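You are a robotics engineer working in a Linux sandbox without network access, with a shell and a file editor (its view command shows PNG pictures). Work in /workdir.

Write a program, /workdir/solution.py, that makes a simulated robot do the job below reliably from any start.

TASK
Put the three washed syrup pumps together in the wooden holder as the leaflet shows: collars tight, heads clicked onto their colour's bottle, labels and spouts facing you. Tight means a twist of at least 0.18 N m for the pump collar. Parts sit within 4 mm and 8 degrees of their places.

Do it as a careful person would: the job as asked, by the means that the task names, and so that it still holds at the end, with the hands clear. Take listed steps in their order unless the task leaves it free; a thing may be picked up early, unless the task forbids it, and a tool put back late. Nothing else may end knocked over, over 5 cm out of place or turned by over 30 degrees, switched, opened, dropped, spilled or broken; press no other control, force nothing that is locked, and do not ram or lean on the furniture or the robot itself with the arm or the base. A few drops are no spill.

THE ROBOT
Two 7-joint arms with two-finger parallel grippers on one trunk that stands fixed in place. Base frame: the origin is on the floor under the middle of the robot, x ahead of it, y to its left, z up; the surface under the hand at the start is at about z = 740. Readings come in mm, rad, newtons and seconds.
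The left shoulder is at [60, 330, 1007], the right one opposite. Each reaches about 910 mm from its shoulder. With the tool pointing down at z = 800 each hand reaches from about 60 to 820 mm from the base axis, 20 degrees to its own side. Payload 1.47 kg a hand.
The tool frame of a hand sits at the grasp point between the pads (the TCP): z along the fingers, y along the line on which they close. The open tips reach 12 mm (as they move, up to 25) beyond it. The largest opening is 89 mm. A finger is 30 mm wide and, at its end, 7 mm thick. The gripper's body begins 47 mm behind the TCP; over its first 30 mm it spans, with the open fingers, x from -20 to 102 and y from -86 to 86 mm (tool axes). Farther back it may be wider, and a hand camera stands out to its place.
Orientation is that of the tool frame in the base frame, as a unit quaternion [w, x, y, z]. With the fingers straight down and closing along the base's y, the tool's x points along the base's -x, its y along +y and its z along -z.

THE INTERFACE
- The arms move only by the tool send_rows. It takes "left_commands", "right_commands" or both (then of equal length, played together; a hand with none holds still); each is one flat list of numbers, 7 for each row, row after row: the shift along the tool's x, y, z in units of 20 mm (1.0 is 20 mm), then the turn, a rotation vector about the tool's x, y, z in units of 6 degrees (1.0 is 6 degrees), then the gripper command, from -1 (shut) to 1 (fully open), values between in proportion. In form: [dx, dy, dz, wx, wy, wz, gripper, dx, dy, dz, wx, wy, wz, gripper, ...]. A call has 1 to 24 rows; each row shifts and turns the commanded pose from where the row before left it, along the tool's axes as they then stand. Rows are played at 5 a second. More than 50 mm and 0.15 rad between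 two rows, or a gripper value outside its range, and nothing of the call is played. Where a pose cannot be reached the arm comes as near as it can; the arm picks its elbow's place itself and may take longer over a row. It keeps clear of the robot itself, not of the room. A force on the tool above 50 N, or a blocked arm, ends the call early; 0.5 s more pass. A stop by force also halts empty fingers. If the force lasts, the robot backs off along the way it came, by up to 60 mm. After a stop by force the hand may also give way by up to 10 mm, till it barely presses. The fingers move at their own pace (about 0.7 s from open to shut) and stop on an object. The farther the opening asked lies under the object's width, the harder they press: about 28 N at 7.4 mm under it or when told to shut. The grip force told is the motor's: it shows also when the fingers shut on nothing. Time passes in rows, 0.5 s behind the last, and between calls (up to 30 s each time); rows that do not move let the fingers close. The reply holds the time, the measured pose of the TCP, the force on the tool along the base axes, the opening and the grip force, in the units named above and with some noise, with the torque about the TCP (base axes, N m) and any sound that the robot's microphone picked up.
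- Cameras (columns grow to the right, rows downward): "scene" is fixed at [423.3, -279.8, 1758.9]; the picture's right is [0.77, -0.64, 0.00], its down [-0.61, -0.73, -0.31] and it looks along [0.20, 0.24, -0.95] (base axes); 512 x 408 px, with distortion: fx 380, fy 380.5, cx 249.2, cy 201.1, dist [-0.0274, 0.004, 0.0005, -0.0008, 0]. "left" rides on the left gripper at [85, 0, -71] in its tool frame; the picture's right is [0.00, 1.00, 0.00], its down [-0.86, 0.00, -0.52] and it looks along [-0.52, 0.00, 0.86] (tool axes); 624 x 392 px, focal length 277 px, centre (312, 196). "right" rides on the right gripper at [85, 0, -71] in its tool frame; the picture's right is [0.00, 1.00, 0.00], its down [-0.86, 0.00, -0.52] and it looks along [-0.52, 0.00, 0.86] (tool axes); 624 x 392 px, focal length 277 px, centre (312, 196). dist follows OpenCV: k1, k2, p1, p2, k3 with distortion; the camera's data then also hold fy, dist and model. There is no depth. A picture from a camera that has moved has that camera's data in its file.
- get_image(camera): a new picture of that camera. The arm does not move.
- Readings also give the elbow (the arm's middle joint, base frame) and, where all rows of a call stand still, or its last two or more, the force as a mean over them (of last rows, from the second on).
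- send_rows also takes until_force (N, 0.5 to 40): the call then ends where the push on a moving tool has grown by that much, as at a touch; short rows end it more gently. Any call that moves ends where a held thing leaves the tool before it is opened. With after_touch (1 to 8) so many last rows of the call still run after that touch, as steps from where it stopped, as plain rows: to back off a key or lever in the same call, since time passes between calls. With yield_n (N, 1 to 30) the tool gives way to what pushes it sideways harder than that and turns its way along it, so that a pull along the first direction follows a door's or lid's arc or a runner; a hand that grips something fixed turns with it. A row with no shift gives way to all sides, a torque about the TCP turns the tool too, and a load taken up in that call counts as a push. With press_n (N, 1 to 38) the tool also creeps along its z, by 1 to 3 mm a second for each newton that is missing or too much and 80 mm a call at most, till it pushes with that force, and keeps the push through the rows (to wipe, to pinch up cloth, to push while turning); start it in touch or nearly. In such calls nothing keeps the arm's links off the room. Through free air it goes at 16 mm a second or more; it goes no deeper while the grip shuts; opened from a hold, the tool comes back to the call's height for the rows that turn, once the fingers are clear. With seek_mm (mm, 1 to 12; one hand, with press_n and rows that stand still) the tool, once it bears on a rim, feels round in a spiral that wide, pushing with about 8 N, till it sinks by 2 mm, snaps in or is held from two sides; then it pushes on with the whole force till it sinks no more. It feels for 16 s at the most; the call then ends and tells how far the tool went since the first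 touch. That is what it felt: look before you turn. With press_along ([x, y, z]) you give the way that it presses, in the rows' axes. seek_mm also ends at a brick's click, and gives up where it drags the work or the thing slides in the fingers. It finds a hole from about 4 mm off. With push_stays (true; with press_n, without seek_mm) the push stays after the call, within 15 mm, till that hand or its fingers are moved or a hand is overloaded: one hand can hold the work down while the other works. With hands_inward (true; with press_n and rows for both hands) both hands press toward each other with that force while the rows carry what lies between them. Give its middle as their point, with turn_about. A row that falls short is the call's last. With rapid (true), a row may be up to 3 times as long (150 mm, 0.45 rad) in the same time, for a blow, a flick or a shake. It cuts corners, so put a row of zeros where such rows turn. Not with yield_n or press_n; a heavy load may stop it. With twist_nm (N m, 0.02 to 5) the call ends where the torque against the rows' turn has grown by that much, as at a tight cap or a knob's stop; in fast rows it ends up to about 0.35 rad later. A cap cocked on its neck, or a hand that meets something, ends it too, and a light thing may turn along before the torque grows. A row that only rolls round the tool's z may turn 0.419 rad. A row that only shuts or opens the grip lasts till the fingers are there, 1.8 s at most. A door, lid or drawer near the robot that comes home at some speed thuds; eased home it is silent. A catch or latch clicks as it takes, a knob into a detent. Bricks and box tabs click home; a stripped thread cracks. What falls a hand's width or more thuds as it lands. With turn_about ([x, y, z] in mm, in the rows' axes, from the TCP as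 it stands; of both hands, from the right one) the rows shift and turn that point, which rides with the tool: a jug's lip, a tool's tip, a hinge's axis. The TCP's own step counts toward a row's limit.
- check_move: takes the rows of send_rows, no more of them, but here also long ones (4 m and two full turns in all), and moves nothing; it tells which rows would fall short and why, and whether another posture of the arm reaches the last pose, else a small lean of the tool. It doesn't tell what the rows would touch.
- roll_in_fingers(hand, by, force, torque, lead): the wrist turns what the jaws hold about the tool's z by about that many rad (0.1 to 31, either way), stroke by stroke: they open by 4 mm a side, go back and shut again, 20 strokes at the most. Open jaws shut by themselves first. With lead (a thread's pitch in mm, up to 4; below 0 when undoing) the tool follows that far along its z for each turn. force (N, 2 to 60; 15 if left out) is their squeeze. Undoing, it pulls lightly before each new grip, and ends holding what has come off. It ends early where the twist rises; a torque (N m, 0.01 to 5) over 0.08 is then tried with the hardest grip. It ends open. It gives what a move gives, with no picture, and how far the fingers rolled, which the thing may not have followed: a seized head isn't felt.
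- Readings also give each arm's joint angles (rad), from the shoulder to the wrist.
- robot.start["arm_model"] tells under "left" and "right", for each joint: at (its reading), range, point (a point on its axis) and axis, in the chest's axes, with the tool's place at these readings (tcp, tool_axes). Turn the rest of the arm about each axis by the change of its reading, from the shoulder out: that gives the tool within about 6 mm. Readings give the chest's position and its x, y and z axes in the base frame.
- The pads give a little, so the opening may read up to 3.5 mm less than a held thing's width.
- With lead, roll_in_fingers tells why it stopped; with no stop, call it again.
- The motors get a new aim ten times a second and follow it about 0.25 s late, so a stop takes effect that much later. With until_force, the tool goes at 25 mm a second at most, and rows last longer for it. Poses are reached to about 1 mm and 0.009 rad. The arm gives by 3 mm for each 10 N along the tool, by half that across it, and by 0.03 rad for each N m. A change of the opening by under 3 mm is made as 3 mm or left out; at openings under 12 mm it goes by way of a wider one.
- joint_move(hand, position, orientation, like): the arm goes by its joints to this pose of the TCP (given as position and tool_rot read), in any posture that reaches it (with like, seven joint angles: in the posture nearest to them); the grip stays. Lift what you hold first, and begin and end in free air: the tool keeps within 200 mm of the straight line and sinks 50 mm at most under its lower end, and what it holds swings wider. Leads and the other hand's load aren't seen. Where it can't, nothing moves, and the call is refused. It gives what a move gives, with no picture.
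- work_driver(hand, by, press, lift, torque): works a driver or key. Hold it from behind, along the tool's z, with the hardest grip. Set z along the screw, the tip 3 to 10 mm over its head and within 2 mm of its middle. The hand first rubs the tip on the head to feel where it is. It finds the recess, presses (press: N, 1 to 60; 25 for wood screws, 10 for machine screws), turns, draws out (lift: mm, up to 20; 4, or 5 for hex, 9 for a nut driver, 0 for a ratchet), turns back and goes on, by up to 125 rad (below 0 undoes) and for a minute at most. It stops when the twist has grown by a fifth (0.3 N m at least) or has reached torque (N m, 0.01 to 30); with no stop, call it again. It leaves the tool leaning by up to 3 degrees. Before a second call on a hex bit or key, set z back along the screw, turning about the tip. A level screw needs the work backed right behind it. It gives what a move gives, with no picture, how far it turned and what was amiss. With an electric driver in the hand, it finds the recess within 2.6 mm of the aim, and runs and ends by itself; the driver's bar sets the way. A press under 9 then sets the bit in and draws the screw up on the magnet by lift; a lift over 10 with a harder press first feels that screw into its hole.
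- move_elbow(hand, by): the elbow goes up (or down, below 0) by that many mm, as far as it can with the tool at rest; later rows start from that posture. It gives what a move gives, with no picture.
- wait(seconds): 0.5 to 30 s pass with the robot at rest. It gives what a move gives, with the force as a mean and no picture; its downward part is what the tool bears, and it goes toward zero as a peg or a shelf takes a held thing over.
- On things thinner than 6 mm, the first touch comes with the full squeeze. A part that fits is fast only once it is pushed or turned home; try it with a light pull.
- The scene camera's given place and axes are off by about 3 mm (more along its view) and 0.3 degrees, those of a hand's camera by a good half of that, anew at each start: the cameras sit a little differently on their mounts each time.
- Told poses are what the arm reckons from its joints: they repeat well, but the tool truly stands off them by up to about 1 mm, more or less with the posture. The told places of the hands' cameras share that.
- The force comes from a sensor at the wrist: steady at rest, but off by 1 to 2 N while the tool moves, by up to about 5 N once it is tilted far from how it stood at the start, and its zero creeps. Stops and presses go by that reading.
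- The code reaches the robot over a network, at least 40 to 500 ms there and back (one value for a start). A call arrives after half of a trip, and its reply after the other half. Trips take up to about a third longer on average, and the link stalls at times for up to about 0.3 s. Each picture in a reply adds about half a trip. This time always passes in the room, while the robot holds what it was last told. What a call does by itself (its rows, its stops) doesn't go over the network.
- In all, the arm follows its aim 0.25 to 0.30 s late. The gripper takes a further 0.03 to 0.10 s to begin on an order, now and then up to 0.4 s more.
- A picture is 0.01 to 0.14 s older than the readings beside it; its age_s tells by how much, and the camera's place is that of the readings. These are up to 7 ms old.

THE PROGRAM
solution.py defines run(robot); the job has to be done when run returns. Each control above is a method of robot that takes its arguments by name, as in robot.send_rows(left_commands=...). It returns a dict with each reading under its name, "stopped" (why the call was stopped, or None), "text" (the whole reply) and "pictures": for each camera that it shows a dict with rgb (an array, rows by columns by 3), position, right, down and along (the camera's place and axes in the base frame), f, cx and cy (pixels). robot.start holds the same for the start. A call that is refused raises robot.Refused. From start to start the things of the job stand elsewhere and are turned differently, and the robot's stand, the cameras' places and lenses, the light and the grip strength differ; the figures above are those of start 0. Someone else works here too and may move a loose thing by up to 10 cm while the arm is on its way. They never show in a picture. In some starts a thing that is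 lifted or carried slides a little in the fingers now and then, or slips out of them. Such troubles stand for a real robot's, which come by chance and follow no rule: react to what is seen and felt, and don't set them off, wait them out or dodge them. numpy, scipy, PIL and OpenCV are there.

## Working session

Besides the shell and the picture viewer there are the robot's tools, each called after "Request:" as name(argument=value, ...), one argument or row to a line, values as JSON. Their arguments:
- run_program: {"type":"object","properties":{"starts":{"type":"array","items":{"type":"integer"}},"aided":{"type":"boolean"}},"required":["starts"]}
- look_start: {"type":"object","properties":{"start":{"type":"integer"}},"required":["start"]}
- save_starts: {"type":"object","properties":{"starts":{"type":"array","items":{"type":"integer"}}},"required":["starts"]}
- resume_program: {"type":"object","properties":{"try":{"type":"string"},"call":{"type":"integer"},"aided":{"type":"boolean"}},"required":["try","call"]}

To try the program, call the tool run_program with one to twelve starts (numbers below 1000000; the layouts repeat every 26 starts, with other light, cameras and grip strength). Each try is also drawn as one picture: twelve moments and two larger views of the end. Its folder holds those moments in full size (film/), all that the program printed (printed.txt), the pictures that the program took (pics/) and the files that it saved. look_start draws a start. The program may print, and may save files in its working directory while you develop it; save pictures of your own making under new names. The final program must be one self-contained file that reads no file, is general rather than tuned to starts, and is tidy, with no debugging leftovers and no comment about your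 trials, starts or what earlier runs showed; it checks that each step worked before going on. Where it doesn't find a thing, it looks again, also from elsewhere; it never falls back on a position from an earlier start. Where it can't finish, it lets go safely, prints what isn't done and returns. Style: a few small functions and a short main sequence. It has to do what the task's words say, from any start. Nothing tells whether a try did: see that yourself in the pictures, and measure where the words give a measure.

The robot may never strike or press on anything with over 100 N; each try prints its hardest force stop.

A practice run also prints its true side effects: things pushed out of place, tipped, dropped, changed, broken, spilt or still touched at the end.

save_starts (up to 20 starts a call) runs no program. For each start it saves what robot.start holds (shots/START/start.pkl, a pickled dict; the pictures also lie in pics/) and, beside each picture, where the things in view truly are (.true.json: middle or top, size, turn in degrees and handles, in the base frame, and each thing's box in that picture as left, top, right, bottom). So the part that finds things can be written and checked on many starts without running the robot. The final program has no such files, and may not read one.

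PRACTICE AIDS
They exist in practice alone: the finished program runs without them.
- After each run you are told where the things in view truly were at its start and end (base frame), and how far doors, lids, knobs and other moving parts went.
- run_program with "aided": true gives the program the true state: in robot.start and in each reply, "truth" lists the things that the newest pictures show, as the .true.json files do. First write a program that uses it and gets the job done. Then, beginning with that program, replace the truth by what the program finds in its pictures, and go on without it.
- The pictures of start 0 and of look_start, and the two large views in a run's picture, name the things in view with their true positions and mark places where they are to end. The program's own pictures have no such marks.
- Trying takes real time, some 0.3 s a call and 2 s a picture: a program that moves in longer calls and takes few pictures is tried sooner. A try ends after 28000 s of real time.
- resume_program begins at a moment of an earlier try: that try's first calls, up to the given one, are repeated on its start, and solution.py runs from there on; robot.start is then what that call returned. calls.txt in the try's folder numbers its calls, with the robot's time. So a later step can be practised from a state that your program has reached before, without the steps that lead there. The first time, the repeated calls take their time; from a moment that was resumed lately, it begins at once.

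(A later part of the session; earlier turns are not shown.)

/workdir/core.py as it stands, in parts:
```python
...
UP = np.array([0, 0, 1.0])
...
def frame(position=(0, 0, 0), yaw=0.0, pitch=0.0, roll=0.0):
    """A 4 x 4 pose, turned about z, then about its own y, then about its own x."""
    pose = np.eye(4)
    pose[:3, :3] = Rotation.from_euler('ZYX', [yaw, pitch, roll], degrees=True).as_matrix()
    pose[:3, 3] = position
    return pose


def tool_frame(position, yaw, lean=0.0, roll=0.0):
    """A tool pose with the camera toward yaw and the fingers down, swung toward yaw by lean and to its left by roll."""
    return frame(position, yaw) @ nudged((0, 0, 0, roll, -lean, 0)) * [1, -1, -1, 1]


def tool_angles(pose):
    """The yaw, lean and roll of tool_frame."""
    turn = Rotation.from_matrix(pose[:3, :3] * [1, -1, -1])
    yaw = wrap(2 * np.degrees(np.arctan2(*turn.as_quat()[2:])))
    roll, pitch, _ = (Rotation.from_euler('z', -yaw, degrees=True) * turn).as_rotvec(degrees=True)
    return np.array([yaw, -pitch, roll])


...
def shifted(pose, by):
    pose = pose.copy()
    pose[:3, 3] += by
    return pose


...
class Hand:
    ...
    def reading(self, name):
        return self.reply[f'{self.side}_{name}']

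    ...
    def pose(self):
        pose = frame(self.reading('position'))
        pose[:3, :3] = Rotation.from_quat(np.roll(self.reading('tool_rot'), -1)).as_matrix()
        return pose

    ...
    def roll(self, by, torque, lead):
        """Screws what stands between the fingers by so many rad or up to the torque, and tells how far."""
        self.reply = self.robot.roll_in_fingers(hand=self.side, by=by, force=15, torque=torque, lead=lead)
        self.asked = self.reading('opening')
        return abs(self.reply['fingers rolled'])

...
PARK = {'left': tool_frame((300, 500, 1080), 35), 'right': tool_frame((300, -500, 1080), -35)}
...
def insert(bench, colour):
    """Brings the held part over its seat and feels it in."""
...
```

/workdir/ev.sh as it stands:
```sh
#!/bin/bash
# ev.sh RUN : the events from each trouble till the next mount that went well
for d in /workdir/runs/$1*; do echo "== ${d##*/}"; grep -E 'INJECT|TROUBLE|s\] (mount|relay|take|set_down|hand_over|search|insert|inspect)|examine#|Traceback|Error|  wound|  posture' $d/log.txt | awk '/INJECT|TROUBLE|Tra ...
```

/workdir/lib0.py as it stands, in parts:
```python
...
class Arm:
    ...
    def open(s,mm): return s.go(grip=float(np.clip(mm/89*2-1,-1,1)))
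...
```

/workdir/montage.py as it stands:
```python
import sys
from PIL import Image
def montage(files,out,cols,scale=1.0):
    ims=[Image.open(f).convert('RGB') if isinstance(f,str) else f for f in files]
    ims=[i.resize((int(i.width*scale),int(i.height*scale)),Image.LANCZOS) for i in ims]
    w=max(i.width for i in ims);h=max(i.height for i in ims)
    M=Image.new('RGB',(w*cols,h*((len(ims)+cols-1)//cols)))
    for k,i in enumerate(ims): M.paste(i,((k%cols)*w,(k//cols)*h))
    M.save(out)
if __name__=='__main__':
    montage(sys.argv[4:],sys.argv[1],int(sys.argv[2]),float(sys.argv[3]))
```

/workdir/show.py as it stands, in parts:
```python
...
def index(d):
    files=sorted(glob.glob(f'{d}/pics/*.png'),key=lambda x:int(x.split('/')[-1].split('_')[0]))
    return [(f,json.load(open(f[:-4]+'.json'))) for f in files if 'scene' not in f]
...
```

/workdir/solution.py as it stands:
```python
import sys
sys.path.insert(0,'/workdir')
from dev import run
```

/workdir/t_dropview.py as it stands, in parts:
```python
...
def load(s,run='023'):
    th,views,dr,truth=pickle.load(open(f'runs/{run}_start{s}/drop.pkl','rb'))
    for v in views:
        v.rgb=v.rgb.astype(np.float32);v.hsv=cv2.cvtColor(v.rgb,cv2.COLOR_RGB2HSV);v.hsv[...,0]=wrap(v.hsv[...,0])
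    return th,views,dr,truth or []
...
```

```bash
cd /workdir && grep -nE 'wound|posture|TROUBLE|INJECT|Traceback' runs/034_start10/log.txt | head -40 | cut -c1-160; echo; tail -5 runs/034_start10/log.txt | cut -c1-200; cat runs/034_start10/printed.txt | head -20
```

```text
1:[1 4s]   posture left [ 300.  500. 1080.] [-0.5 -0.6 -0.1  2.3 -0.   1.5  0. ]
2:[2 7s]   posture right [ 300. -500. 1080.] [-0.5 -0.6 -0.1  2.3 -0.   1.5  0. ]
132:[215 357s] INJECT drop piston [ 544.1 -239.5  897. ]
133:[216 358s] TROUBLE the piston slipped out of the fingers
136:[225 372s]   wound left [ 2.8 -0.8 -2.   1.5 -1.2  1.1  1. ]
137:[226 373s]   wound left [ 2.9 -0.7 -1.9  1.3 -1.1  1.2  0.9]
138:[227 377s]   posture left [ 649.6   86.5 1078.4] [ 0.6  0.2 -0.1  1.7 -0.3  0.8  0.6]
533:[271 516s] INJECT drop piston [ 514.4 -193.4  840.9]
534:[272 517s] TROUBLE the piston slipped out of the fingers
537:[295 552s]   wound right [ 2.2  0.4 -2.1  2.4  0.6  0.5 -0.2]
538:[296 553s]   wound right [ 2.3  0.5 -2.2  2.2  0.5  0.7 -0.2]
539:[297 556s]   posture right [ 538.6 -250.9 1070. ] [ 0.5 -0.4 -0.3  2.3 -0.3  0.7  0.4]
1001:[357 766s] INJECT drop piston [365.  102.9 904.7]
1002:[358 767s] TROUBLE the piston slipped out of the fingers
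1257:[389 849s]   wound left [ 2.2 -1.1 -1.5  2.4 -1.2  1.2 -1.3]
1259:[392 857s]   wound left [ 2.2 -0.7 -1.6  2.5 -0.9  0.9 -0. ]
1345:[403 907s]   wound left [ 2.3 -1.2 -1.6  2.5 -1.3  1.3 -1.6]
1348:[405 908s]   wound left [ 2.3 -1.2 -1.6  2.5 -1.3  1.3 -1.6]
1349:[406 910s]   wound left [ 2.3 -1.2 -1.6  2.5 -1.3  1.3 -1.6]
1350:[407 911s]   wound left [ 2.3 -1.2 -1.6  2.5 -1.3  1.2 -1.6]
1352:[408 912s]   wound left [ 2.3 -1.2 -1.6  2.5 -1.3  1.2 -1.6]
1354:[409 914s]   wound left [ 2.2 -1.2 -1.5  2.5 -1.3  1.3 -1.6]
1356:[411 923s]   wound left [ 2.2  0.2 -1.8  2.3  1.3  0.9  1.2]
1357:[412 924s]   wound left [ 2.4  0.4 -2.   2.3  1.3  1.2  1.3]
1359:[414 933s]   wound left [ 2.2 -1.2 -1.2  2.3 -1.   1.6 -1.6]
1360:[415 934s]   wound left [ 2.2 -1.1 -1.   2.2 -0.9  1.7 -1.6]
1362:[416 936s]   wound left [ 2.2 -1.2 -1.2  2.3 -1.   1.6 -1.6]
1363:[417 937s]   wound left [ 2.2 -1.1 -1.   2.2 -0.9  1.7 -1.7]
1365:[418 938s]   wound left [ 2.2 -1.2 -1.2  2.3 -1.   1.6 -1.6]
1366:[419 939s]   wound left [ 2.2 -1.1 -1.   2.2 -0.9  1.7 -1.6]
1368:[420 941s]   wound left [ 2.2 -1.2 -1.2  2.4 -1.   1.6 -1.6]
1369:[421 942s]   wound left [ 2.2 -1.1 -1.   2.2 -0.9  1.7 -1.7]
1371:[422 943s]   wound left [ 2.2 -1.2 -1.2  2.3 -1.   1.6 -1.6]
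1372:[423 944s]   wound left [ 2.2 -1.1 -1.   2.2 -0.9  1.7 -1.6]
1373:[424 950s]   posture left [351.5  94.8 996. ] [-0.9  1.1  2.1  2.2 -0.9  1.7 -1.7]
1378:[432 970s]   wound left [-2.5  1.   2.4  2.2 -0.6  1.8  0.7]
1379:[433 971s]   wound left [-2.5  0.9  2.5  2.  -0.5  1.9  0.7]
1380:[434 975s]   posture left [ 331.5  456.7 1150. ] [-0.4 -0.6  0.   2.  -0.   1.7  0.2]

[430 962s]   open 33 -> 32.7 [346.   98.2 768.9] F [ 0.4 -0.4  0.2]
[432 970s]   wound left [-2.5  1.   2.4  2.2 -0.6  1.8  0.7]
[433 971s]   wound left [-2.5  0.9  2.5  2.  -0.5  1.9  0.7]
[434 975s]   posture left [ 331.5  456.7 1150. ] [-0.4 -0.6  0.   2.  -0.   1.7  0.2]
[436 978s] END real 1327
Setback: the piston slipped out of the fingers.
Setback: the piston slipped out of the fingers.
Setback: the piston slipped out of the fingers.
Setback: it found no way there; nothing moved.
Setback: it found no way there; nothing moved.
Setback: it found no way there; nothing moved.
Setback: it found no way there; nothing moved.
Setback: it found no way there; nothing moved.
Not done: the yellow pump lacks its piston, collar, head.
Not done: the red pump lacks its piston, collar, head.
Not done: the green pump lacks its piston, collar, head.
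```

```bash
cd /workdir && sed -n '1066,1086p' runs/034_start4/log.txt | cut -c1-220; echo ......; sed -n '1240,1378p' runs/034_start10/log.txt | grep -v 'match_from' | cut -c1-200
```

```text
[482 958s]   open 55.5 -> 56.1 [599.7 -50.  893. ] F [ 0.5 -0.6  0.1]
[482 958s] tighten red
[484 1023s]    ! None fingers rolled: 18.5 | strokes: 7
[485 1046s]    ! the twist at the wrist rose to the torque asked for fingers rolled: 0.524 | strokes: 2
[485 1046s] inspect collar:None@[600.2 -51.  864.8] red
[487 1047s]   fit#866 inspect collar 0.90 top [600.5 -50.2 883.8] d [0.1 1.1 2.3] r [-1.   0.4  0.1] tilt 1.1 yaw -20
[487 1047s] mount collar:None@[782.7 -17.7 740.6]
[487 1047s] relay collar:None@[782.7 -17.7 740.6] [ 600.3 -141.6  854.5]
[487 1047s] take collar:None@[782.7 -17.7 740.6] grip(left,w35.5,o55.5,c16)
[490 1057s]   fit#867 take collar 0.90 top [782.7 -16.9 767.7] d [0.  0.8 0.1] r [0. 0. 0.] tilt 0.0 yaw -1
[492 1059s]   fit#868 take collar 0.95 top [782.4 -17.2 768. ] d [-0.3 -0.3  0.3] r [0. 0. 0.] tilt 0.0 yaw -1
[492 1059s]   fit#869 take collar 0.97 top [782.4 -17.1 768.2] d [0.  0.  0.2] r [0. 0. 0.] tilt 0.0 yaw -1
[497 1065s]   feel [779.1 -11.  770.6] err [-0.6 -0.2 -0.6] F [ 1.  -1.2  1.6] op 55.8 [-61.  50.   0.]
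[498 1066s]   open 0 -> 35.4 [778.5 -11.1 770.1] F [ 1.  -1.3  1.7]
[499 1068s] set_down left [455.  -26.6 740. ]
[500 1072s]   wound left [ 0.2  0.   0.6  2.1  2.8 -0.1 -2.8]
[501 1075s]   wound left [ 2.  -0.2 -1.   2.1  2.4 -0.4 -2.4]
[501 1075s] set_down left [782.4 -17.1 741.2]
[502 1078s]    ! None left hand out of reach, approached as far as the arm can: row 7 (row 7: joint 7 at its end (1 is at the shoulder); short by 3.0 mm and 0.0 rad)
[502 1078s]   wound left [ 3.  -1.4 -1.3  1.2  1.6 -1.1 -3.1]
[503 1079s]    ! None left hand out of reach, approached as far as the arm can: row 1 (row 1: joint 7 at its end (1 is at the shoulder); short by 38.0 mm and 0.035 rad)
......
[389 849s]   wound left [ 2.2 -1.1 -1.5  2.4 -1.2  1.2 -1.3]
[389 849s]   feel [360.3  91.7 821.2] err [-0.2 -0.8  0.9] F [ 0.6 -0.3 -0.1] op 88.8 [-158.    0.    0.]
[392 857s]   wound left [ 2.2 -0.7 -1.6  2.5 -0.9  0.9 -0. ]
[392 857s]   feel [364.2  89.6 821.2] err [-0.1 -0.4  0.2] F [ 0.4 -0.3 -0.1] op 88.8 [-78.   0.  -0.]
[395 865s]   feel [366.8  93.1 821.2] err [ 0.4 -0.2  0.2] F [ 0.4 -0.3  0. ] op 88.8 [ 2. -0. -0.]
[398 874s]   feel [363.9  96.3 821.2] err [0.1 0.6 0.4] F [ 0.4 -0.4 -0.2] op 88.8 [82. -0. -0.]
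[399 874s]   examine#1183 piston guess [363.4  93.  746. ] -> [363.   99.2 745.5] merit 0.60 edge 0.63 tilt 92 views 7
[399 874s]   hints 0.54@[363.  93. 746.] 0.44@[364.  93. 746.] 0.26@[ 616. -119.  852.] 0.22@[ 617. -258.  816.] 0.21@[233.  63. 772.]
[399 874s] mount piston:None@[331.1  99.1 747.3]
[399 874s] relay piston:None@[331.1  99.1 747.3] [ 599.5 -108.3  849. ]
[399 874s] take piston:None@[331.1  99.1 747.3] grip(left,w13,o33,c11)
[402 905s]   fit#1184 take piston 0.70 top [394.6  97.7 745.4] d [-0.4 -1.5 -0. ] r [-0.   0.  -1.6] tilt 91.7 yaw -101
[403 907s]   wound left [ 2.3 -1.2 -1.6  2.5 -1.3  1.3 -1.6]
[404 907s]   fit#1185 take piston 0.73 top [394.2  99.4 745.3] d [-0.4  1.7 -0.1] r [-0.   0.2  2.2] tilt 91.9 yaw -100
[404 907s]   fit#1186 take piston 0.69 top [394.3  99.4 745.2] d [ 0.1 -0.  -0.1] r [-0.   0.1 -0. ] tilt 92.0 yaw -100
[405 908s]   wound left [ 2.3 -1.2 -1.6  2.5 -1.3  1.3 -1.6]
[406 910s]   wound left [ 2.3 -1.2 -1.6  2.5 -1.3  1.3 -1.6]
[407 911s]   wound left [ 2.3 -1.2 -1.6  2.5 -1.3  1.2 -1.6]
[407 911s]   feel [346.1  98.9 768.3] err [0.5 0.1 0.7] F [ 0.6 -0.5  0. ] op 32.7 [-179.    2.    0.]
[408 912s]   wound left [ 2.3 -1.2 -1.6  2.5 -1.3  1.2 -1.6]
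[408 912s]   open 0 -> 12.7 [346.6  99.1 769. ] F [ 0.5 -0.4 -0.1]
[409 914s]   wound left [ 2.2 -1.2 -1.5  2.5 -1.3  1.3 -1.6]
[409 914s] hand_over
[411 923s]   wound left [ 2.2  0.2 -1.8  2.3  1.3  0.9  1.2]
[412 924s]   wound left [ 2.4  0.4 -2.   2.3  1.3  1.2  1.3]
[412 924s] set_down left [330.4  98.7 747.4]
[414 933s]   wound left [ 2.2 -1.2 -1.2  2.3 -1.   1.6 -1.6]
[415 934s]   wound left [ 2.2 -1.1 -1.   2.2 -0.9  1.7 -1.6]
[415 934s] set_down left [330.4  98.7 747.4]
[416 936s]   wound left [ 2.2 -1.2 -1.2  2.3 -1.   1.6 -1.6]
[417 937s]   wound left [ 2.2 -1.1 -1.   2.2 -0.9  1.7 -1.7]
[417 937s] set_down left [330.4  98.7 747.4]
[418 938s]   wound left [ 2.2 -1.2 -1.2  2.3 -1.   1.6 -1.6]
[419 939s]   wound left [ 2.2 -1.1 -1.   2.2 -0.9  1.7 -1.6]
[419 939s] set_down left [330.4  98.7 747.4]
[420 941s]   wound left [ 2.2 -1.2 -1.2  2.4 -1.   1.6 -1.6]
[421 942s]   wound left [ 2.2 -1.1 -1.   2.2 -0.9  1.7 -1.7]
[421 942s] set_down left [330.4  98.7 747.4]
[422 943s]   wound left [ 2.2 -1.2 -1.2  2.3 -1.   1.6 -1.6]
[423 944s]   wound left [ 2.2 -1.1 -1.   2.2 -0.9  1.7 -1.6]
[424 950s]   posture left [351.5  94.8 996. ] [-0.9  1.1  2.1  2.2 -0.9  1.7 -1.7]
[426 952s]   fit#1187 see_held piston 0.71 top [393.4  99.  901.2] d [-0.1  0.5 -0.6] r [ 0.1 -0.3 -0.1] tilt 92.1 yaw -101
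[429 961s]    ! touch 
[429 961s]   feel [346.4  99.3 765.4] err [-0.4 -1.1  3.5] F [ 0.5 -0.2  0.7] op 12.7 [-179.    1.    0.]
[430 962s]   open 33 -> 32.7 [346.   98.2 768.9] F [ 0.4 -0.4  0.2]
[432 970s]   wound left [-2.5  1.   2.4  2.2 -0.6  1.8  0.7]
```

```bash
cd /workdir && ./ev.sh 034_start7 130 70; ./ev.sh 034_start5 130 40; python3 - <<'E'
import pickle
s=pickle.load(open('/workdir/shots/0/start.pkl','rb'))
m=s['arm_model']['left']
import pprint; pprint.pprint(m,width=200,compact=True)
E
```

```text
== 034_start7
52 TROUBLE the left hand fell short by 12 mm
52 set_down left [ 753 -101 740]
53 INJECT drop collar [639 -98. 896]
54 TROUBLE the collar slipped out of the fingers
80 search collar None
83 wound left [ 2 -1. -1 1 -1. 1 -1]
84 wound left [ 2 -1. -1 1 -1. 1 -1]
85 posture left [591 143 992. ] [-0 0 1 1 -0 1 -1]
97 examine#271 collar [627 106 757] merit 0.68 edge 0.70 tilt 90
97 take bottle:red@[576 332 740] grip(left,w49,o69,c0)
105 set_down left [330. 149 740. ]
111 take bottle:red@[330 149 740. ] grip(right,w49,o69,c1)
 ok
165 TROUBLE the bottle slipped out of the fingers
191 search bottle None
203 examine#695 bottle [327 -97 765] merit 0.72 edge 0.80 tilt 90
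203 take bottle:yellow@[364 -46 764] grip(left,w49,o69,c4)
214 hand_over
224 wound left [-2 1 2 2 -0 1 0]
225 wound left [-2 1. 2 2. -0 2. 0]
226 posture left [ 330 451 1150. ] [-0 -0 0. 2. 0. 1 0]
229 set_down right [405. -0 740. ]
249 examine#778 bottle [403 0 802] merit 0.56 edge 0.64 tilt 0
249 take bottle:yellow@[403 0 740. ] grip(right,w49,o69,c4)
 ok
478 INJECT drop collar [550 -10 930]
479 TROUBLE the collar slipped out of the fingers
503 wound right [ 2 0 -2 2 0 0 -0]
504 wound right [ 2 0 -2 2 0 0 -0]
505 posture right [ 538 -250 1074] [ 0 -0 -0 2 -0 0 0]
509 search collar None
521 examine#1168 collar [551 -9 876] merit 0.58 edge 0.76 tilt 1
521 take collar@[611 225 739] grip(left,w35.5,o55.5,c0)
534 set_down left [405. 24 740. ]
535 TROUBLE the collar slipped out of the fingers
561 search collar None
574 examine#1371 collar [375 574 757] merit 0.20 edge 0.24 tilt 90
581 examine#1448 collar [808 -20 757] merit 0.42 edge 0.87 tilt 90
593 examine#1525 collar [ 680 -156 758] merit 0.39 edge 0.66 tilt 66
606 examine#1564 collar [550. -12 864] merit 0.12 edge 0.44 tilt 41
606 take collar@[550 -9 863] grip(right,w35.5,o55.5,c1)
618 TROUBLE the barrel is not where it was
618 set_down right [551 -9 864]
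623 INJECT drop collar [551 -9 931]
624 TROUBLE the collar slipped out of the fingers
633 wound left [ 2 -1 -1 1 -1 1 1]
634 wound left [ 2 -1. -1 1 -1 1 1. ]
635 posture left [ 649 86 1075] [ 0 0 -0 1 -0 0 0]
654 search collar None
666 examine#1868 collar [550 -10. 876] merit 0.56 edge 0.74 tilt 2
666 take collar@[550 -9 863] grip(right,w35.5,o55.5,c1)
677 TROUBLE the barrel is not where it was
677 set_down right [551 -9 864]
692 wound left [ 2 0 -1 2 0 0 0]
693 wound left [ 2 0 -2. 2 0 0 0]
694 posture left [ 533 121 1070. ] [ 0. -0 0 2 -0 0 0]
711 take collar@[549 -9 863] grip(right,w35.5,o55.5,c2)
722 TROUBLE the barrel is not where it was
722 set_down right [549 -8 864]
749 wound right [ 2 -0 -2 1 -0 0 0]
750 wound right [ 2 -0 -2 1 -0 0 0]
751 posture right [ 652. -216 1070. ] [ 0 0. 0 1 -0 0 0]
757 take collar@[549 -10 863] grip(right,w35.5,o55.5,c2)
770 TROUBLE the barrel is not where it was
770 set_down right [550 -10 864]
== 034_start5
320 INJECT drop collar [615 53 930]
321 TROUBLE the collar slipped out of the fingers
348 search collar None
360 examine#310 collar [618. -3 754. ] merit 0.73 edge 0.83 tilt 180
360 take collar@[617 -3 766] grip(left,w35.5,o55.5,c0)
370 hand_over
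371 INJECT drop collar [383 101 969]
372 TROUBLE the collar slipped out of the fingers
380 wound left [ 2 -0 -2 1 -1. 1. 1. ]
381 wound left [ 2 -0 -2 1 -0 1 0]
382 posture left [ 649 86 1097] [ 0 0 -0 1 -0 0 0]
401 search collar None
405 wound left [ 2 -0 -1 2 -0 0 -1]
415 examine#460 collar [399 39 758] merit 0.54 edge 0.54 tilt 91
415 take collar@[394 26 757] grip(left,w35.5,o55.5,c2)
424 hand_over
425 INJECT drop collar [398 28 950]
426 TROUBLE the collar slipped out of the fingers
434 wound left [ 2 -0 -2. 1 -1 1 1. ]
435 wound left [ 2 -0 -1 1 -1 1 0]
436 posture left [ 649 86 1090] [ 0 0 -0 1 -0 0 0]
450 wound right [ 2 -0 -1 1 -0 0 0]
451 wound right [ 2 -0 -1 1 -0 1. 0]
452 posture right [ 652. -216 1090] [ 0 0. -0 1 -0 0 0]
458 search collar None
470 examine#638 collar [408 -77 753] merit 0.83 edge 0.86 tilt 0
470 take collar@[408 -77 740. ] grip(right,w35.5,o55.5,c2)
 ok
551 INJECT drop head [ 550 -111 925. ]
552 TROUBLE the head slipped out of the fingers
563 wound left [ 2 0 -1 2 0. 0 0]
564 wound left [ 2 0 -2. 2 0 0 0]
565 posture left [ 533 121 1070. ] [ 0. -0 0 2 -0 0 0]
582 search head yellow
596 examine#884 head [375 58 752] merit 0.45 edge 0.48 tilt 179
611 examine#923 head [ 532 -114 854] merit 0.16 edge 0.30 tilt 70
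624 examine#962 head [ 558 -293 893] merit 0.08 edge 0.24 tilt 10
624 take head:yellow@[375 58 764. ] grip(left,w17.5,o37.5,c1)
636 hand_over
652 set_down right [405. -51 740. ]
{'at': [0.95661, -0.43022, -0.73112, 2.26038, -0.30037, 1.22417, -2.76495],
 'axis': [[0.0, 0.0, -1.0], [0.8173, 0.5762, 0.0], [0.2404, -0.3409, -0.9089], [0.2587, 0.9249, -0.2785], [-0.8747, 0.3466, 0.3386], [0.3683, 0.9297, -0.0002], [-0.001, 0.0006, 1.0]],
 'point': [[60.0, 330.0, 0.0], [60.0, 330.0, 0.0], [-10.4, 429.9, 266.3], [38.7, 421.1, 282.6], [370.0, 314.4, 236.3], [370.0, 314.4, 236.3], [440.8, 286.4, 139.4]],
 'range': [[-3.05433, 3.05433], [-2.02458, 2.05949], [-3.05433, 3.05433], [-0.05236, 3.15905], [-3.05433, 3.05433], [-1.65806, 3.10669], [-3.05433, 3.05433]],
 'slides': [False, False, False, False, False, False, False],
 'tcp': [441.0, 286.3, -10.4],
 'tool_axes': [[-1.0, 0.0006, -0.001], [0.0006, 1.0, -0.0006], [0.001, -0.0006, -1.0]]}
```

```bash
cd /workdir && grep -v match_from runs/034_start7/log.txt | awk -F'[][ ]' '$2>=40 && $2<=54' | cut -c1-230; echo; grep -v match_from runs/034_start5/log.txt | awk -F'[][ ]' '$2>=636 && $2<=720' | cut -c1-200 | head -50
```

```text
[40 87s]   fit#3 take collar 0.92 top [ 753.3 -101.3  766.8] d [ 0.  -0.6  0.1] r [0. 0. 0.] tilt 0.0 yaw -1
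[42 89s]   fit#4 take collar 0.92 top [ 753.3 -101.5  767.3] d [ 0.1 -0.2  0.5] r [0. 0. 0.] tilt 0.0 yaw -1
[42 89s]   fit#5 take collar 0.95 top [ 753.3 -101.5  767.7] d [0.  0.  0.3] r [0. 0. 0.] tilt 0.0 yaw -1
[44 93s]   feel [750.1 -98.2 771.3] err [0.1 0.7 0.7] F [-0.6  0.4  1.2] op 55.9 [-46.  40.   0.]
[45 95s]   open 0 -> 36.0 [749.7 -98.  772.3] F [-0.4  0.4  1.5]
[46 96s] set_down left [ 405.  -100.1  740. ]
[48 99s]   fit#6 see_held collar 0.87 top [405.6 -98.6 924.2] d [-0.6  0.8  0.1] r [ 0.  -0.5 -0.1] tilt 0.9 yaw -6
[52 104s] TROUBLE the left hand fell short by 12 mm
[52 104s] set_down left [ 753.3 -101.5  740.7]
[53 107s]    ! None heard: thud
[53 107s] INJECT drop collar [639.8 -98.  896.9]
[54 108s] TROUBLE the collar slipped out of the fingers

[636 1633s] hand_over
[639 1640s]   fit#966 see_held head 0.46 top [ 430.9  -23.  1042.6] d [-0.2 -0.7 -0.4] r [-0.  -3.9  1.4] tilt 93.5 yaw 0
[645 1653s]   feel [ 430.2  -37.2 1043.1] err [-0.1 -0.2 -0.8] F [-0.7 -0.6 -0.3] op 46.4 [17. 25. 86.]
[646 1654s]   open 0 -> 28.1 [ 429.9  -37.2 1043.4] F [-1.5  0.6  2. ]
[647 1655s]   open 37.5 -> 37.6 [ 430.5   16.4 1044.1] F [-1.  -1.5 -1.9]
[648 1656s]   open 47.6 -> 47.5 [ 430.5   16.4 1043.9] F [-1.  -1.5 -1.8]
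[652 1666s]   fit#967 see_held head 0.85 top [430.7  -0.8 956.9] d [ 0.1 -0.4  2.5] r [ 0.  -2.7 -1.4] tilt 3.1 yaw 15
[652 1666s] set_down right [405.  -51.2 740. ]
[654 1668s]   fit#968 see_held head 0.82 top [404.2 -51.5 954.9] d [-0.1  0.1 -0.2] r [0.1 0.1 0.3] tilt 0.4 yaw 37
[660 1683s]    ! touch 
[660 1683s]   feel [405.1 -50.7 772.1] err [-0.8  0.8  5.5] F [ 0.  -0.7  1. ] op 28.1 [39. -3.  1.]
[661 1684s]   open 46 -> 45.5 [404.3 -49.8 777.5] F [-0.1 -0.4  0.4]
[663 1695s]   feel [404.5 -53.6 827.2] err [-0.4 -1.  -0.2] F [-0.1 -0.4  0.4] op 88.7 [-81.   0.   0.]
[666 1706s]   feel [407.4 -50.3 827.2] err [-0.8  0.6 -0.1] F [-0.4 -0.3  0.5] op 88.7 [-1.  0. -0.]
[669 1716s]   feel [404.6 -46.9 827.2] err [-0.5  0.5  0.4] F [-0.4 -0.4  0.3] op 88.7 [79. -0.  0.]
[672 1726s]   feel [400.8 -49.  827.2] err [-1.1 -0.   0.2] F [-0.5 -0.2  0.4] op 88.7 [159.   0.   0.]
[673 1726s]   examine#1041 head guess [404.  -50.2 752. ] -> [402.7 -51.2 752. ] merit 0.80 edge 0.82 tilt 1 views 4
[673 1726s] take head:yellow@[402.7 -51.2 740. ] grip(right,w26,o46,c7)
[675 1743s]   fit#1042 take head 0.87 top [402.6 -51.1 764.6] d [-0.1  0.1  0.6] r [-0.1  0.1  0.3] tilt 0.1 yaw 38
[677 1745s]   fit#1043 take head 0.80 top [403.5 -50.1 765.9] d [0.9 1.  1.4] r [ 1.9 -2.4 -0.2] tilt 2.9 yaw 37
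[677 1745s]   fit#1044 take head 0.84 top [403.1 -50.6 765.3] d [-0.4 -0.5 -0.7] r [0.1 0.1 0.2] tilt 2.9 yaw 37
[681 1752s]   feel [402.9 -50.7 770.1] err [-0.8  0.1 -0.1] F [-0.3 -0.3  0.4] op 45.5 [37.  3.  0.]
[682 1753s]   open 0 -> 27.5 [402.2 -50.9 770. ] F [-0.4 -0.3  0.4]
[683 1754s] insert yellow
[684 1758s]    ! stopped in row 17 (right hand): the held thing left the tool heard: thud
[684 1758s] INJECT drop head [ 585.3 -111.2  931. ]
[685 1760s] TROUBLE the head slipped out of the fingers
[686 1761s]   open 46 -> 45.5 [519.4 -90.5 960.3] F [-0.3 -0.2  0.4]
[686 1761s] survey
[692 1775s]   wound left [ 2.2 -0.4 -2.   1.8 -0.7  0.6  0.5]
[694 1779s]   posture left [ 652.   296.7 1072.7] [ 0.3  0.  -0.2  1.9 -0.1  0.7  0.1]
[715 1811s]   fit#1045 survey rack 0.92 top [ 600.8 -522.2  740. ] d [0. 0. 0.] r [0. 0. 0.] tilt 0.0 yaw -89
[715 1811s]   fit#1046 survey board 0.83 top [530.2  78.8 740. ] d [-0.   0.2  0. ] r [0.  0.  0.1] tilt 0.0 yaw -90
[715 1811s]   fit#1047 survey head 0.88 top [780.  197.9 763.9] d [-0.2  0.1  0.6] r [-0.2  0.1  0.1] tilt 0.9 yaw 46
[715 1811s]   fit#1048 survey head 0.83 top [625.7 201.7 764.3] d [ 0.2 -0.   0.3] r [ 0.1 -0.5  0.2] tilt 1.2 yaw 81
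[715 1811s] search head yellow
[715 1811s]   find head NONE
[717 1827s]   feel [ 527.5 -123.5  938.7] err [-1.  -0.3 -0.9] F [-0.3 -0.4  0.4] op 88.7 [-96.  -0.  -0.]
[720 1832s]   feel [ 531.2 -121.   938.7] err [-0.3 -0.3  0. ] F [-0.4 -0.4  0.1] op 88.7 [-16.   0.  -1.]
```

```bash
cd /workdir && grep -v match_from runs/034_start7/log.txt | awk -F'[][ ]' '($2>=606 && $2<=623) || ($2>=470 && $2<=479)' | cut -c1-230 | grep -v examine; sed -n '47,54p' runs/034_start7/calls.txt | cut -c1-200; cat show.py
```

```text
[471 987s]   fit#899 take collar 0.81 top [405.6   0.2 767.4] d [0.4 0.4 0.3] r [0. 0. 0.] tilt 0.0 yaw -86
[471 987s]   fit#900 take collar 0.83 top [405.6   0.1 767.3] d [-0.1 -0.1 -0.1] r [0. 0. 0.] tilt 0.0 yaw -86
[473 991s]   feel [405.6   0.1 768.6] err [-0.3  0.2  0.2] F [ 1.3 -0.3  0.3] op 55.9 [50.  0.  0.]
[474 993s]   open 0 -> 35.5 [405.2   0.1 768.8] F [ 1.3 -0.3  0.6]
[475 994s] insert yellow
[477 996s]   fit#901 see_held collar 0.82 top [521.7 -30.8 957.4] d [ 0.2 -0.6  0. ] r [-0.1  0.1 -0. ] tilt 0.4 yaw -100
[477 996s]   fit#902 insert barrel 0.93 top [550.3 -10.3 879. ] d [-0.3  0.3 -0. ] r [-0.  -0.1  0. ] tilt 0.1 yaw 80
[478 998s] INJECT drop collar [550.3 -10.3 930.6]
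[479 1000s] TROUBLE the collar slipped out of the fingers
[606 1299s]   hints 0.63@[372. 590. 795.] 0.35@[809. -21. 758.] 0.30@[ 678. -144.  758.] 0.11@[550. -13. 865.] 0.08@[ 538. -106.  888.]
[606 1299s] mount collar:None@[550.6  -9.6 863.4]
[606 1299s] take collar:None@[550.6  -9.6 863.4] grip(right,w35.5,o55.5,c1)
[608 1309s]   fit#1565 take collar 0.73 top [552.   -9.  890.6] d [1.  0.6 0.3] r [0. 0. 0.] tilt 1.0 yaw 178
[610 1310s]   fit#1566 take collar 0.81 top [551.7  -9.3 891.1] d [-0.3 -0.3  0.4] r [0. 0. 0.] tilt 1.0 yaw 178
[610 1310s]   fit#1567 take collar 0.79 top [552.   -9.1 891.4] d [0.3 0.2 0.4] r [0. 0. 0.] tilt 1.0 yaw 178
[614 1316s]   feel [552.   -9.1 892.7] err [ 0.7 -0.1 -0.3] F [ 0.9  0.1 -0.2] op 55.9 [28. -1.  0.]
[615 1317s]   open 0 -> 35.5 [552.5  -9.1 892.4] F [ 1.   0.  -0.2]
[616 1318s] insert yellow
[618 1320s]   fit#1568 see_held collar 0.69 top [520.2 -28.9 957.5] d [-0.1 -0.5  0.3] r [ 0.  -1.2  0. ] tilt 1.4 yaw 180
[618 1320s]   fit#1569 insert barrel 0.26 top [547.9 -11.  879. ] d [-2.4 -0.7  0.1] r [ 0.1 -0.4  0. ] tilt 0.4 yaw 80
[618 1320s] TROUBLE the barrel is not where it was
[618 1320s] set_down right [551.5  -9.2 864.4]
[620 1321s]   fit#1570 see_held collar 0.69 top [551.6  -8.9 958.3] d [0.2 0.1 0.3] r [-0.1 -0.1  0. ] tilt 0.8 yaw 178
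[623 1325s] INJECT drop collar [551.5  -9.2 931.3]
47 99.4 s send_rows
48 99.6 s get_image
49 100.9 s send_rows
50 102.3 s send_rows
51 103.4 s send_rows
52 104.5 s send_rows
53 106.8 s send_rows
54 108.1 s send_rows
import sys,glob,pickle
from ds import *
from core import *
import montage
import json,functools
@functools.cache
def index(d):
    files=sorted(glob.glob(f'{d}/pics/*.png'),key=lambda x:int(x.split('/')[-1].split('_')[0]))
    return [(f,json.load(open(f[:-4]+'.json'))) for f in files if 'scene' not in f]
def views_of(d,rows):
    V=[];I=index(d);calls=[l.split() for l in open(f'{d}/calls.txt') if l[0].isdigit()];last=int(open(f'{d}/log.txt').read().strip().split('\n[')[-1].split()[0])
    for n,side,cam,tool,op in rows:
        guess=len(I)-1-sum('get_image' in l for l in calls[len(calls)-last+n:]);want=apply(tool,(84.6,0,-70.6))
        k=min(range(len(I)),key=lambda k:np.linalg.norm(np.array(I[k][1]['position'])-want)+50*np.linalg.norm(np.array(I[k][1]['right'])-tool[:3,1])+0.5*abs(k-guess))
        v=View(geo.load(I[k][0]),tool,op,np.eye(4));v.camera=cam;V.append(v)
    return V
def rundir(run): return sorted(glob.glob(f'/workdir/runs/{run}*'))[-1] if '/' not in run else run
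def load(run,k):
    d=rundir(run);f=pickle.load(open(f'{d}/fit{k:03d}.pkl','rb'))
    return f,views_of(d,f['views']),[Thing(k,p) for k,p in f['others']]
if __name__=='__main__':
    ims=[]
    for a in sys.argv[1:]:
        if '_' in a: run=a;continue
        f,V,O=load(run,int(a.rstrip('brwa')));t=Thing(f['kind'],f['before' if 'b' in a else 'after'],None,f['score'])
        if 'r' in a: t.pose=f['before'];fit(t,V,O,f['spread'],f['pivot'])
        for v in (V[-4:] if 'a' in a else V[-1:]): ims.append(overlay(v,t,O,**(dict(size=300,zoom=1) if 'w' in a else {})) or Image.new('RGB',(300,300)))
    montage.montage(ims,'/workdir/v/a.png',min(4,len(ims)))
```

```bash
cd /workdir && export OMP_NUM_THREADS=1 OPENBLAS_NUM_THREADS=1 && python3 show.py 034_start7 1566w 1569w 1569 902
```

```text
(no output)
```

View /workdir/v/a.png

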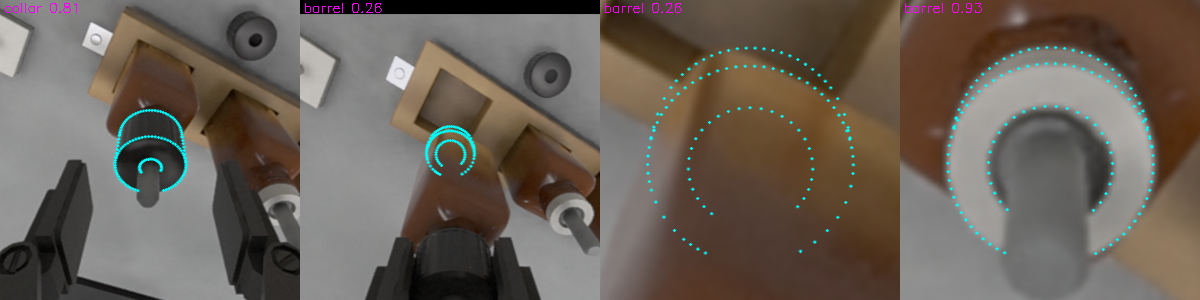

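```bash
cd /workdir && cat > exp_unwind.py <<'E'
import sys
sys.path.insert(0,'/workdir')
import numpy as np, core
from core import *
np.set_printoptions(precision=2,suppress=True,linewidth=200)
def run(robot):
    h=Hand(robot,'left');h.asked=0
    print('at',h.pose[:3,3],tool_angles(h.pose),np.array(h.reading('joint angles')),h.reading('elbow'))
    def tryit(name,pose,like):
        q=np.roll(Rotation.from_matrix(pose[:3,:3]).as_quat(),1)
        try:
            h.reply=robot.joint_move(hand='left',position=pose[:3,3].tolist(),orientation=q.tolist(),**({'like':like} if like else {}))
            print('OK',name,bool(like),np.array(h.reading('joint angles')),h.reply['text'][:0]);return True
        except robot.Refused as e: print('no',name,bool(like),str(e)[:60])
    N=[0,0,0,1.8,0,1.3,0];ya,le,ro=tool_angles(h.pose)
    C=[('same+70',shifted(h.pose,70*UP)),('same lean0',tool_frame((560,100,1050),ya)),('hub out',tool_frame((450,250,1100),0)),('hub low',tool_frame((450,250,1000),0)),('park',PARK['left']),('park low',shifted(PARK['left'],-80*UP))]
    for name,p in C:
        for like in (N,None):
            if tryit(name,p,like) and not h.wound_up: return
E
cp exp_unwind.py solution.py
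```

```text
(no output)
```

Request:
resume_program(
  try="034_start4",
  call=503,
)

```text
start 4: the program ran to its end; ended at 1086 s after 12 calls; force stops 0; side effects: sy collar is still touched; picture: runs/035_start4/film.png
truly, at the start (base frame, mm): vanilla pump bottle middle [464.0, 40.0, 803.0], turned 108.0 degrees; pump barrel middle [729.0, -170.0, 816.0], turned -70.0 degrees; pump piston middle [575.0, -267.0, 776.0], turned -117.0 degrees; cherry pump bottle middle [683.0, 274.0, 803.0], turned -70.0 degrees; pump barrel middle [746.0, -217.0, 816.0], turned -70.0 degrees; pump piston middle [552.0, -312.0, 776.0], turned -117.0 degrees; mint pump bottle middle [390.0, 129.0, 803.0], turned -48.0 degrees; pump barrel middle [764.0, -264.0, 816.0], turned -70.0 degrees; pump piston middle [529.0, -356.0, 776.0], turned -117.0 degrees; pump collar middle [698.0, -39.0, 753.0], turned 18.0 degrees; yellow pump head middle [515.0, -134.0, 752.0], turned 84.0 degrees; pump collar middle [782.0, -17.0, 753.0], turned 8.0 degrees; red pump head middle [530.0, 324.0, 752.0], turned 177.0 degrees; pump collar middle [760.0, 189.0, 753.0], turned -145.0 degrees; green pump head middle [853.0, 242.0, 752.0], turned 122.0 degrees; peg board middle [580.0, 230.0, 756.0], turned -90.0 degrees
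truly, at the end (base frame, mm): vanilla pump bottle middle [600.0, 40.0, 807.0], turned -89.0 degrees; pump barrel middle [601.0, -141.0, 816.0], turned -69.0 degrees; pump piston middle [600.0, 40.0, 881.0], turned -104.0 degrees; cherry pump bottle middle [600.0, -50.0, 807.0], turned -88.0 degrees; pump barrel middle [600.0, -50.0, 816.0], turned 15.0 degrees; pump piston middle [600.0, -50.0, 881.0], turned -105.0 degrees; mint pump bottle middle [600.0, -140.0, 807.0], turned -90.0 degrees; pump piston middle [601.0, -141.0, 881.0], turned -100.0 degrees; pump collar middle [600.0, -50.0, 868.0], turned -11.0 degrees; yellow pump head middle [515.0, -134.0, 752.0], turned 84.0 degrees; pump collar middle [293.0, 495.0, 985.0], turned 113.0 degrees; red pump head middle [530.0, 324.0, 752.0], turned 177.0 degrees; pump collar middle [600.0, 40.0, 868.0], turned -174.0 degrees; green pump head middle [853.0, 242.0, 752.0], turned 122.0 degrees
at [667.8 -12.1 983.1] [-54.77  49.94   0.03] [ 2.95 -1.35 -1.31  1.16  1.62 -1.02 -3.07] [347.9, 333.1, 1084.0]
no same+70 True it found no way there; nothing moved
no same+70 False it found no way there; nothing moved
no same lean0 True it found no way there; nothing moved
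no same lean0 False it found no way there; nothing moved
no hub out True it found no way there; nothing moved
OK hub out False [ 2.52 -0.55 -1.77  1.36  2.61 -1.65 -2.47] 
no hub low True it found no way there; nothing moved
OK hub low False [ 2.41 -0.62 -1.71  1.68  2.52 -1.4  -2.36] 
no park True it found no way there; nothing moved
OK park False [ 1.14 -0.68 -1.07  1.9   2.56 -1.61 -2.37] 
no park low True it found no way there; nothing moved
OK park low False [ 1.11 -0.72 -1.15  2.12  2.49 -1.41 -2.32]
```

```bash
cd /workdir && python3 - <<'E'
import re
s=open('exp_unwind.py').read()
i=s.index("    C=[")
s=s[:i]+'''    hub=lambda lean,z=1050,r=450: tool_frame((*(SHOULDER['left']+r*frame(yaw=-20)[:3,0])[:2],z),-20,lean)
    for name,p,like in [('55',hub(55),N),('40',hub(40),N),('55any',hub(55),None),('55',hub(55),N),('70',hub(70),N),('0',hub(0),N),('30',hub(30),N),('0',hub(0),N)]:
        tryit(name,p,like)
'''
open('exp_unwind.py','w').write(s)
E
cp exp_unwind.py solution.py
```

```text
(no output)
```

Request:
resume_program(
  try="034_start4",
  call=503,
)

```text
start 4: the program ran to its end; ended at 1090 s after 8 calls; force stops 0; side effects: sy collar is still touched; picture: runs/036_start4/film.png
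truly, at the start (base frame, mm): vanilla pump bottle middle [464.0, 40.0, 803.0], turned 108.0 degrees; pump barrel middle [729.0, -170.0, 816.0], turned -70.0 degrees; pump piston middle [575.0, -267.0, 776.0], turned -117.0 degrees; cherry pump bottle middle [683.0, 274.0, 803.0], turned -70.0 degrees; pump barrel middle [746.0, -217.0, 816.0], turned -70.0 degrees; pump piston middle [552.0, -312.0, 776.0], turned -117.0 degrees; mint pump bottle middle [390.0, 129.0, 803.0], turned -48.0 degrees; pump barrel middle [764.0, -264.0, 816.0], turned -70.0 degrees; pump piston middle [529.0, -356.0, 776.0], turned -117.0 degrees; pump collar middle [698.0, -39.0, 753.0], turned 18.0 degrees; yellow pump head middle [515.0, -134.0, 752.0], turned 84.0 degrees; pump collar middle [782.0, -17.0, 753.0], turned 8.0 degrees; red pump head middle [530.0, 324.0, 752.0], turned 177.0 degrees; pump collar middle [760.0, 189.0, 753.0], turned -145.0 degrees; green pump head middle [853.0, 242.0, 752.0], turned 122.0 degrees; peg board middle [580.0, 230.0, 756.0], turned -90.0 degrees
truly, at the end (base frame, mm): vanilla pump bottle middle [600.0, 40.0, 807.0], turned -89.0 degrees; pump barrel middle [601.0, -141.0, 816.0], turned -69.0 degrees; pump piston middle [600.0, 40.0, 881.0], turned -104.0 degrees; cherry pump bottle middle [600.0, -50.0, 807.0], turned -88.0 degrees; pump piston middle [600.0, -50.0, 881.0], turned -105.0 degrees; mint pump bottle middle [600.0, -140.0, 807.0], turned -90.0 degrees; pump piston middle [601.0, -141.0, 881.0], turned -100.0 degrees; pump collar middle [600.0, -50.0, 868.0], turned -11.0 degrees; yellow pump head middle [515.0, -134.0, 752.0], turned 84.0 degrees; pump collar middle [475.0, 179.0, 1035.0], turned 58.0 degrees;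 red pump head middle [530.0, 324.0, 752.0], turned 177.0 degrees; pump collar middle [600.0, 40.0, 868.0], turned -174.0 degrees; green pump head middle [853.0, 242.0, 752.0], turned 122.0 degrees; peg board middle [580.0, 230.0, 756.0], turned -90.0 degrees
at [667.8 -12.1 983.1] [-54.77  49.94   0.03] [ 2.95 -1.35 -1.31  1.16  1.62 -1.02 -3.07] [347.9, 333.1, 1084.0]
no 55 True it found no way there; nothing moved
no 40 True it found no way there; nothing moved
OK 55any False [ 1.75 -0.73 -0.83  2.51  1.55 -0.85 -1.65] 
no 55 True it found no way there; nothing moved
OK 70 True [ 1.26 -0.52 -0.62  2.88  0.66 -0.73 -0.7 ] 
OK 0 True [ 0.21 -0.1   0.13  1.92  0.01  1.33 -0.01] 
OK 30 True [-0.35 -0.57  0.62  2.42  0.54  0.73 -0.39] 
OK 0 True [ 0.16 -0.1   0.18  1.91  0.02  1.33 -0.02]
```

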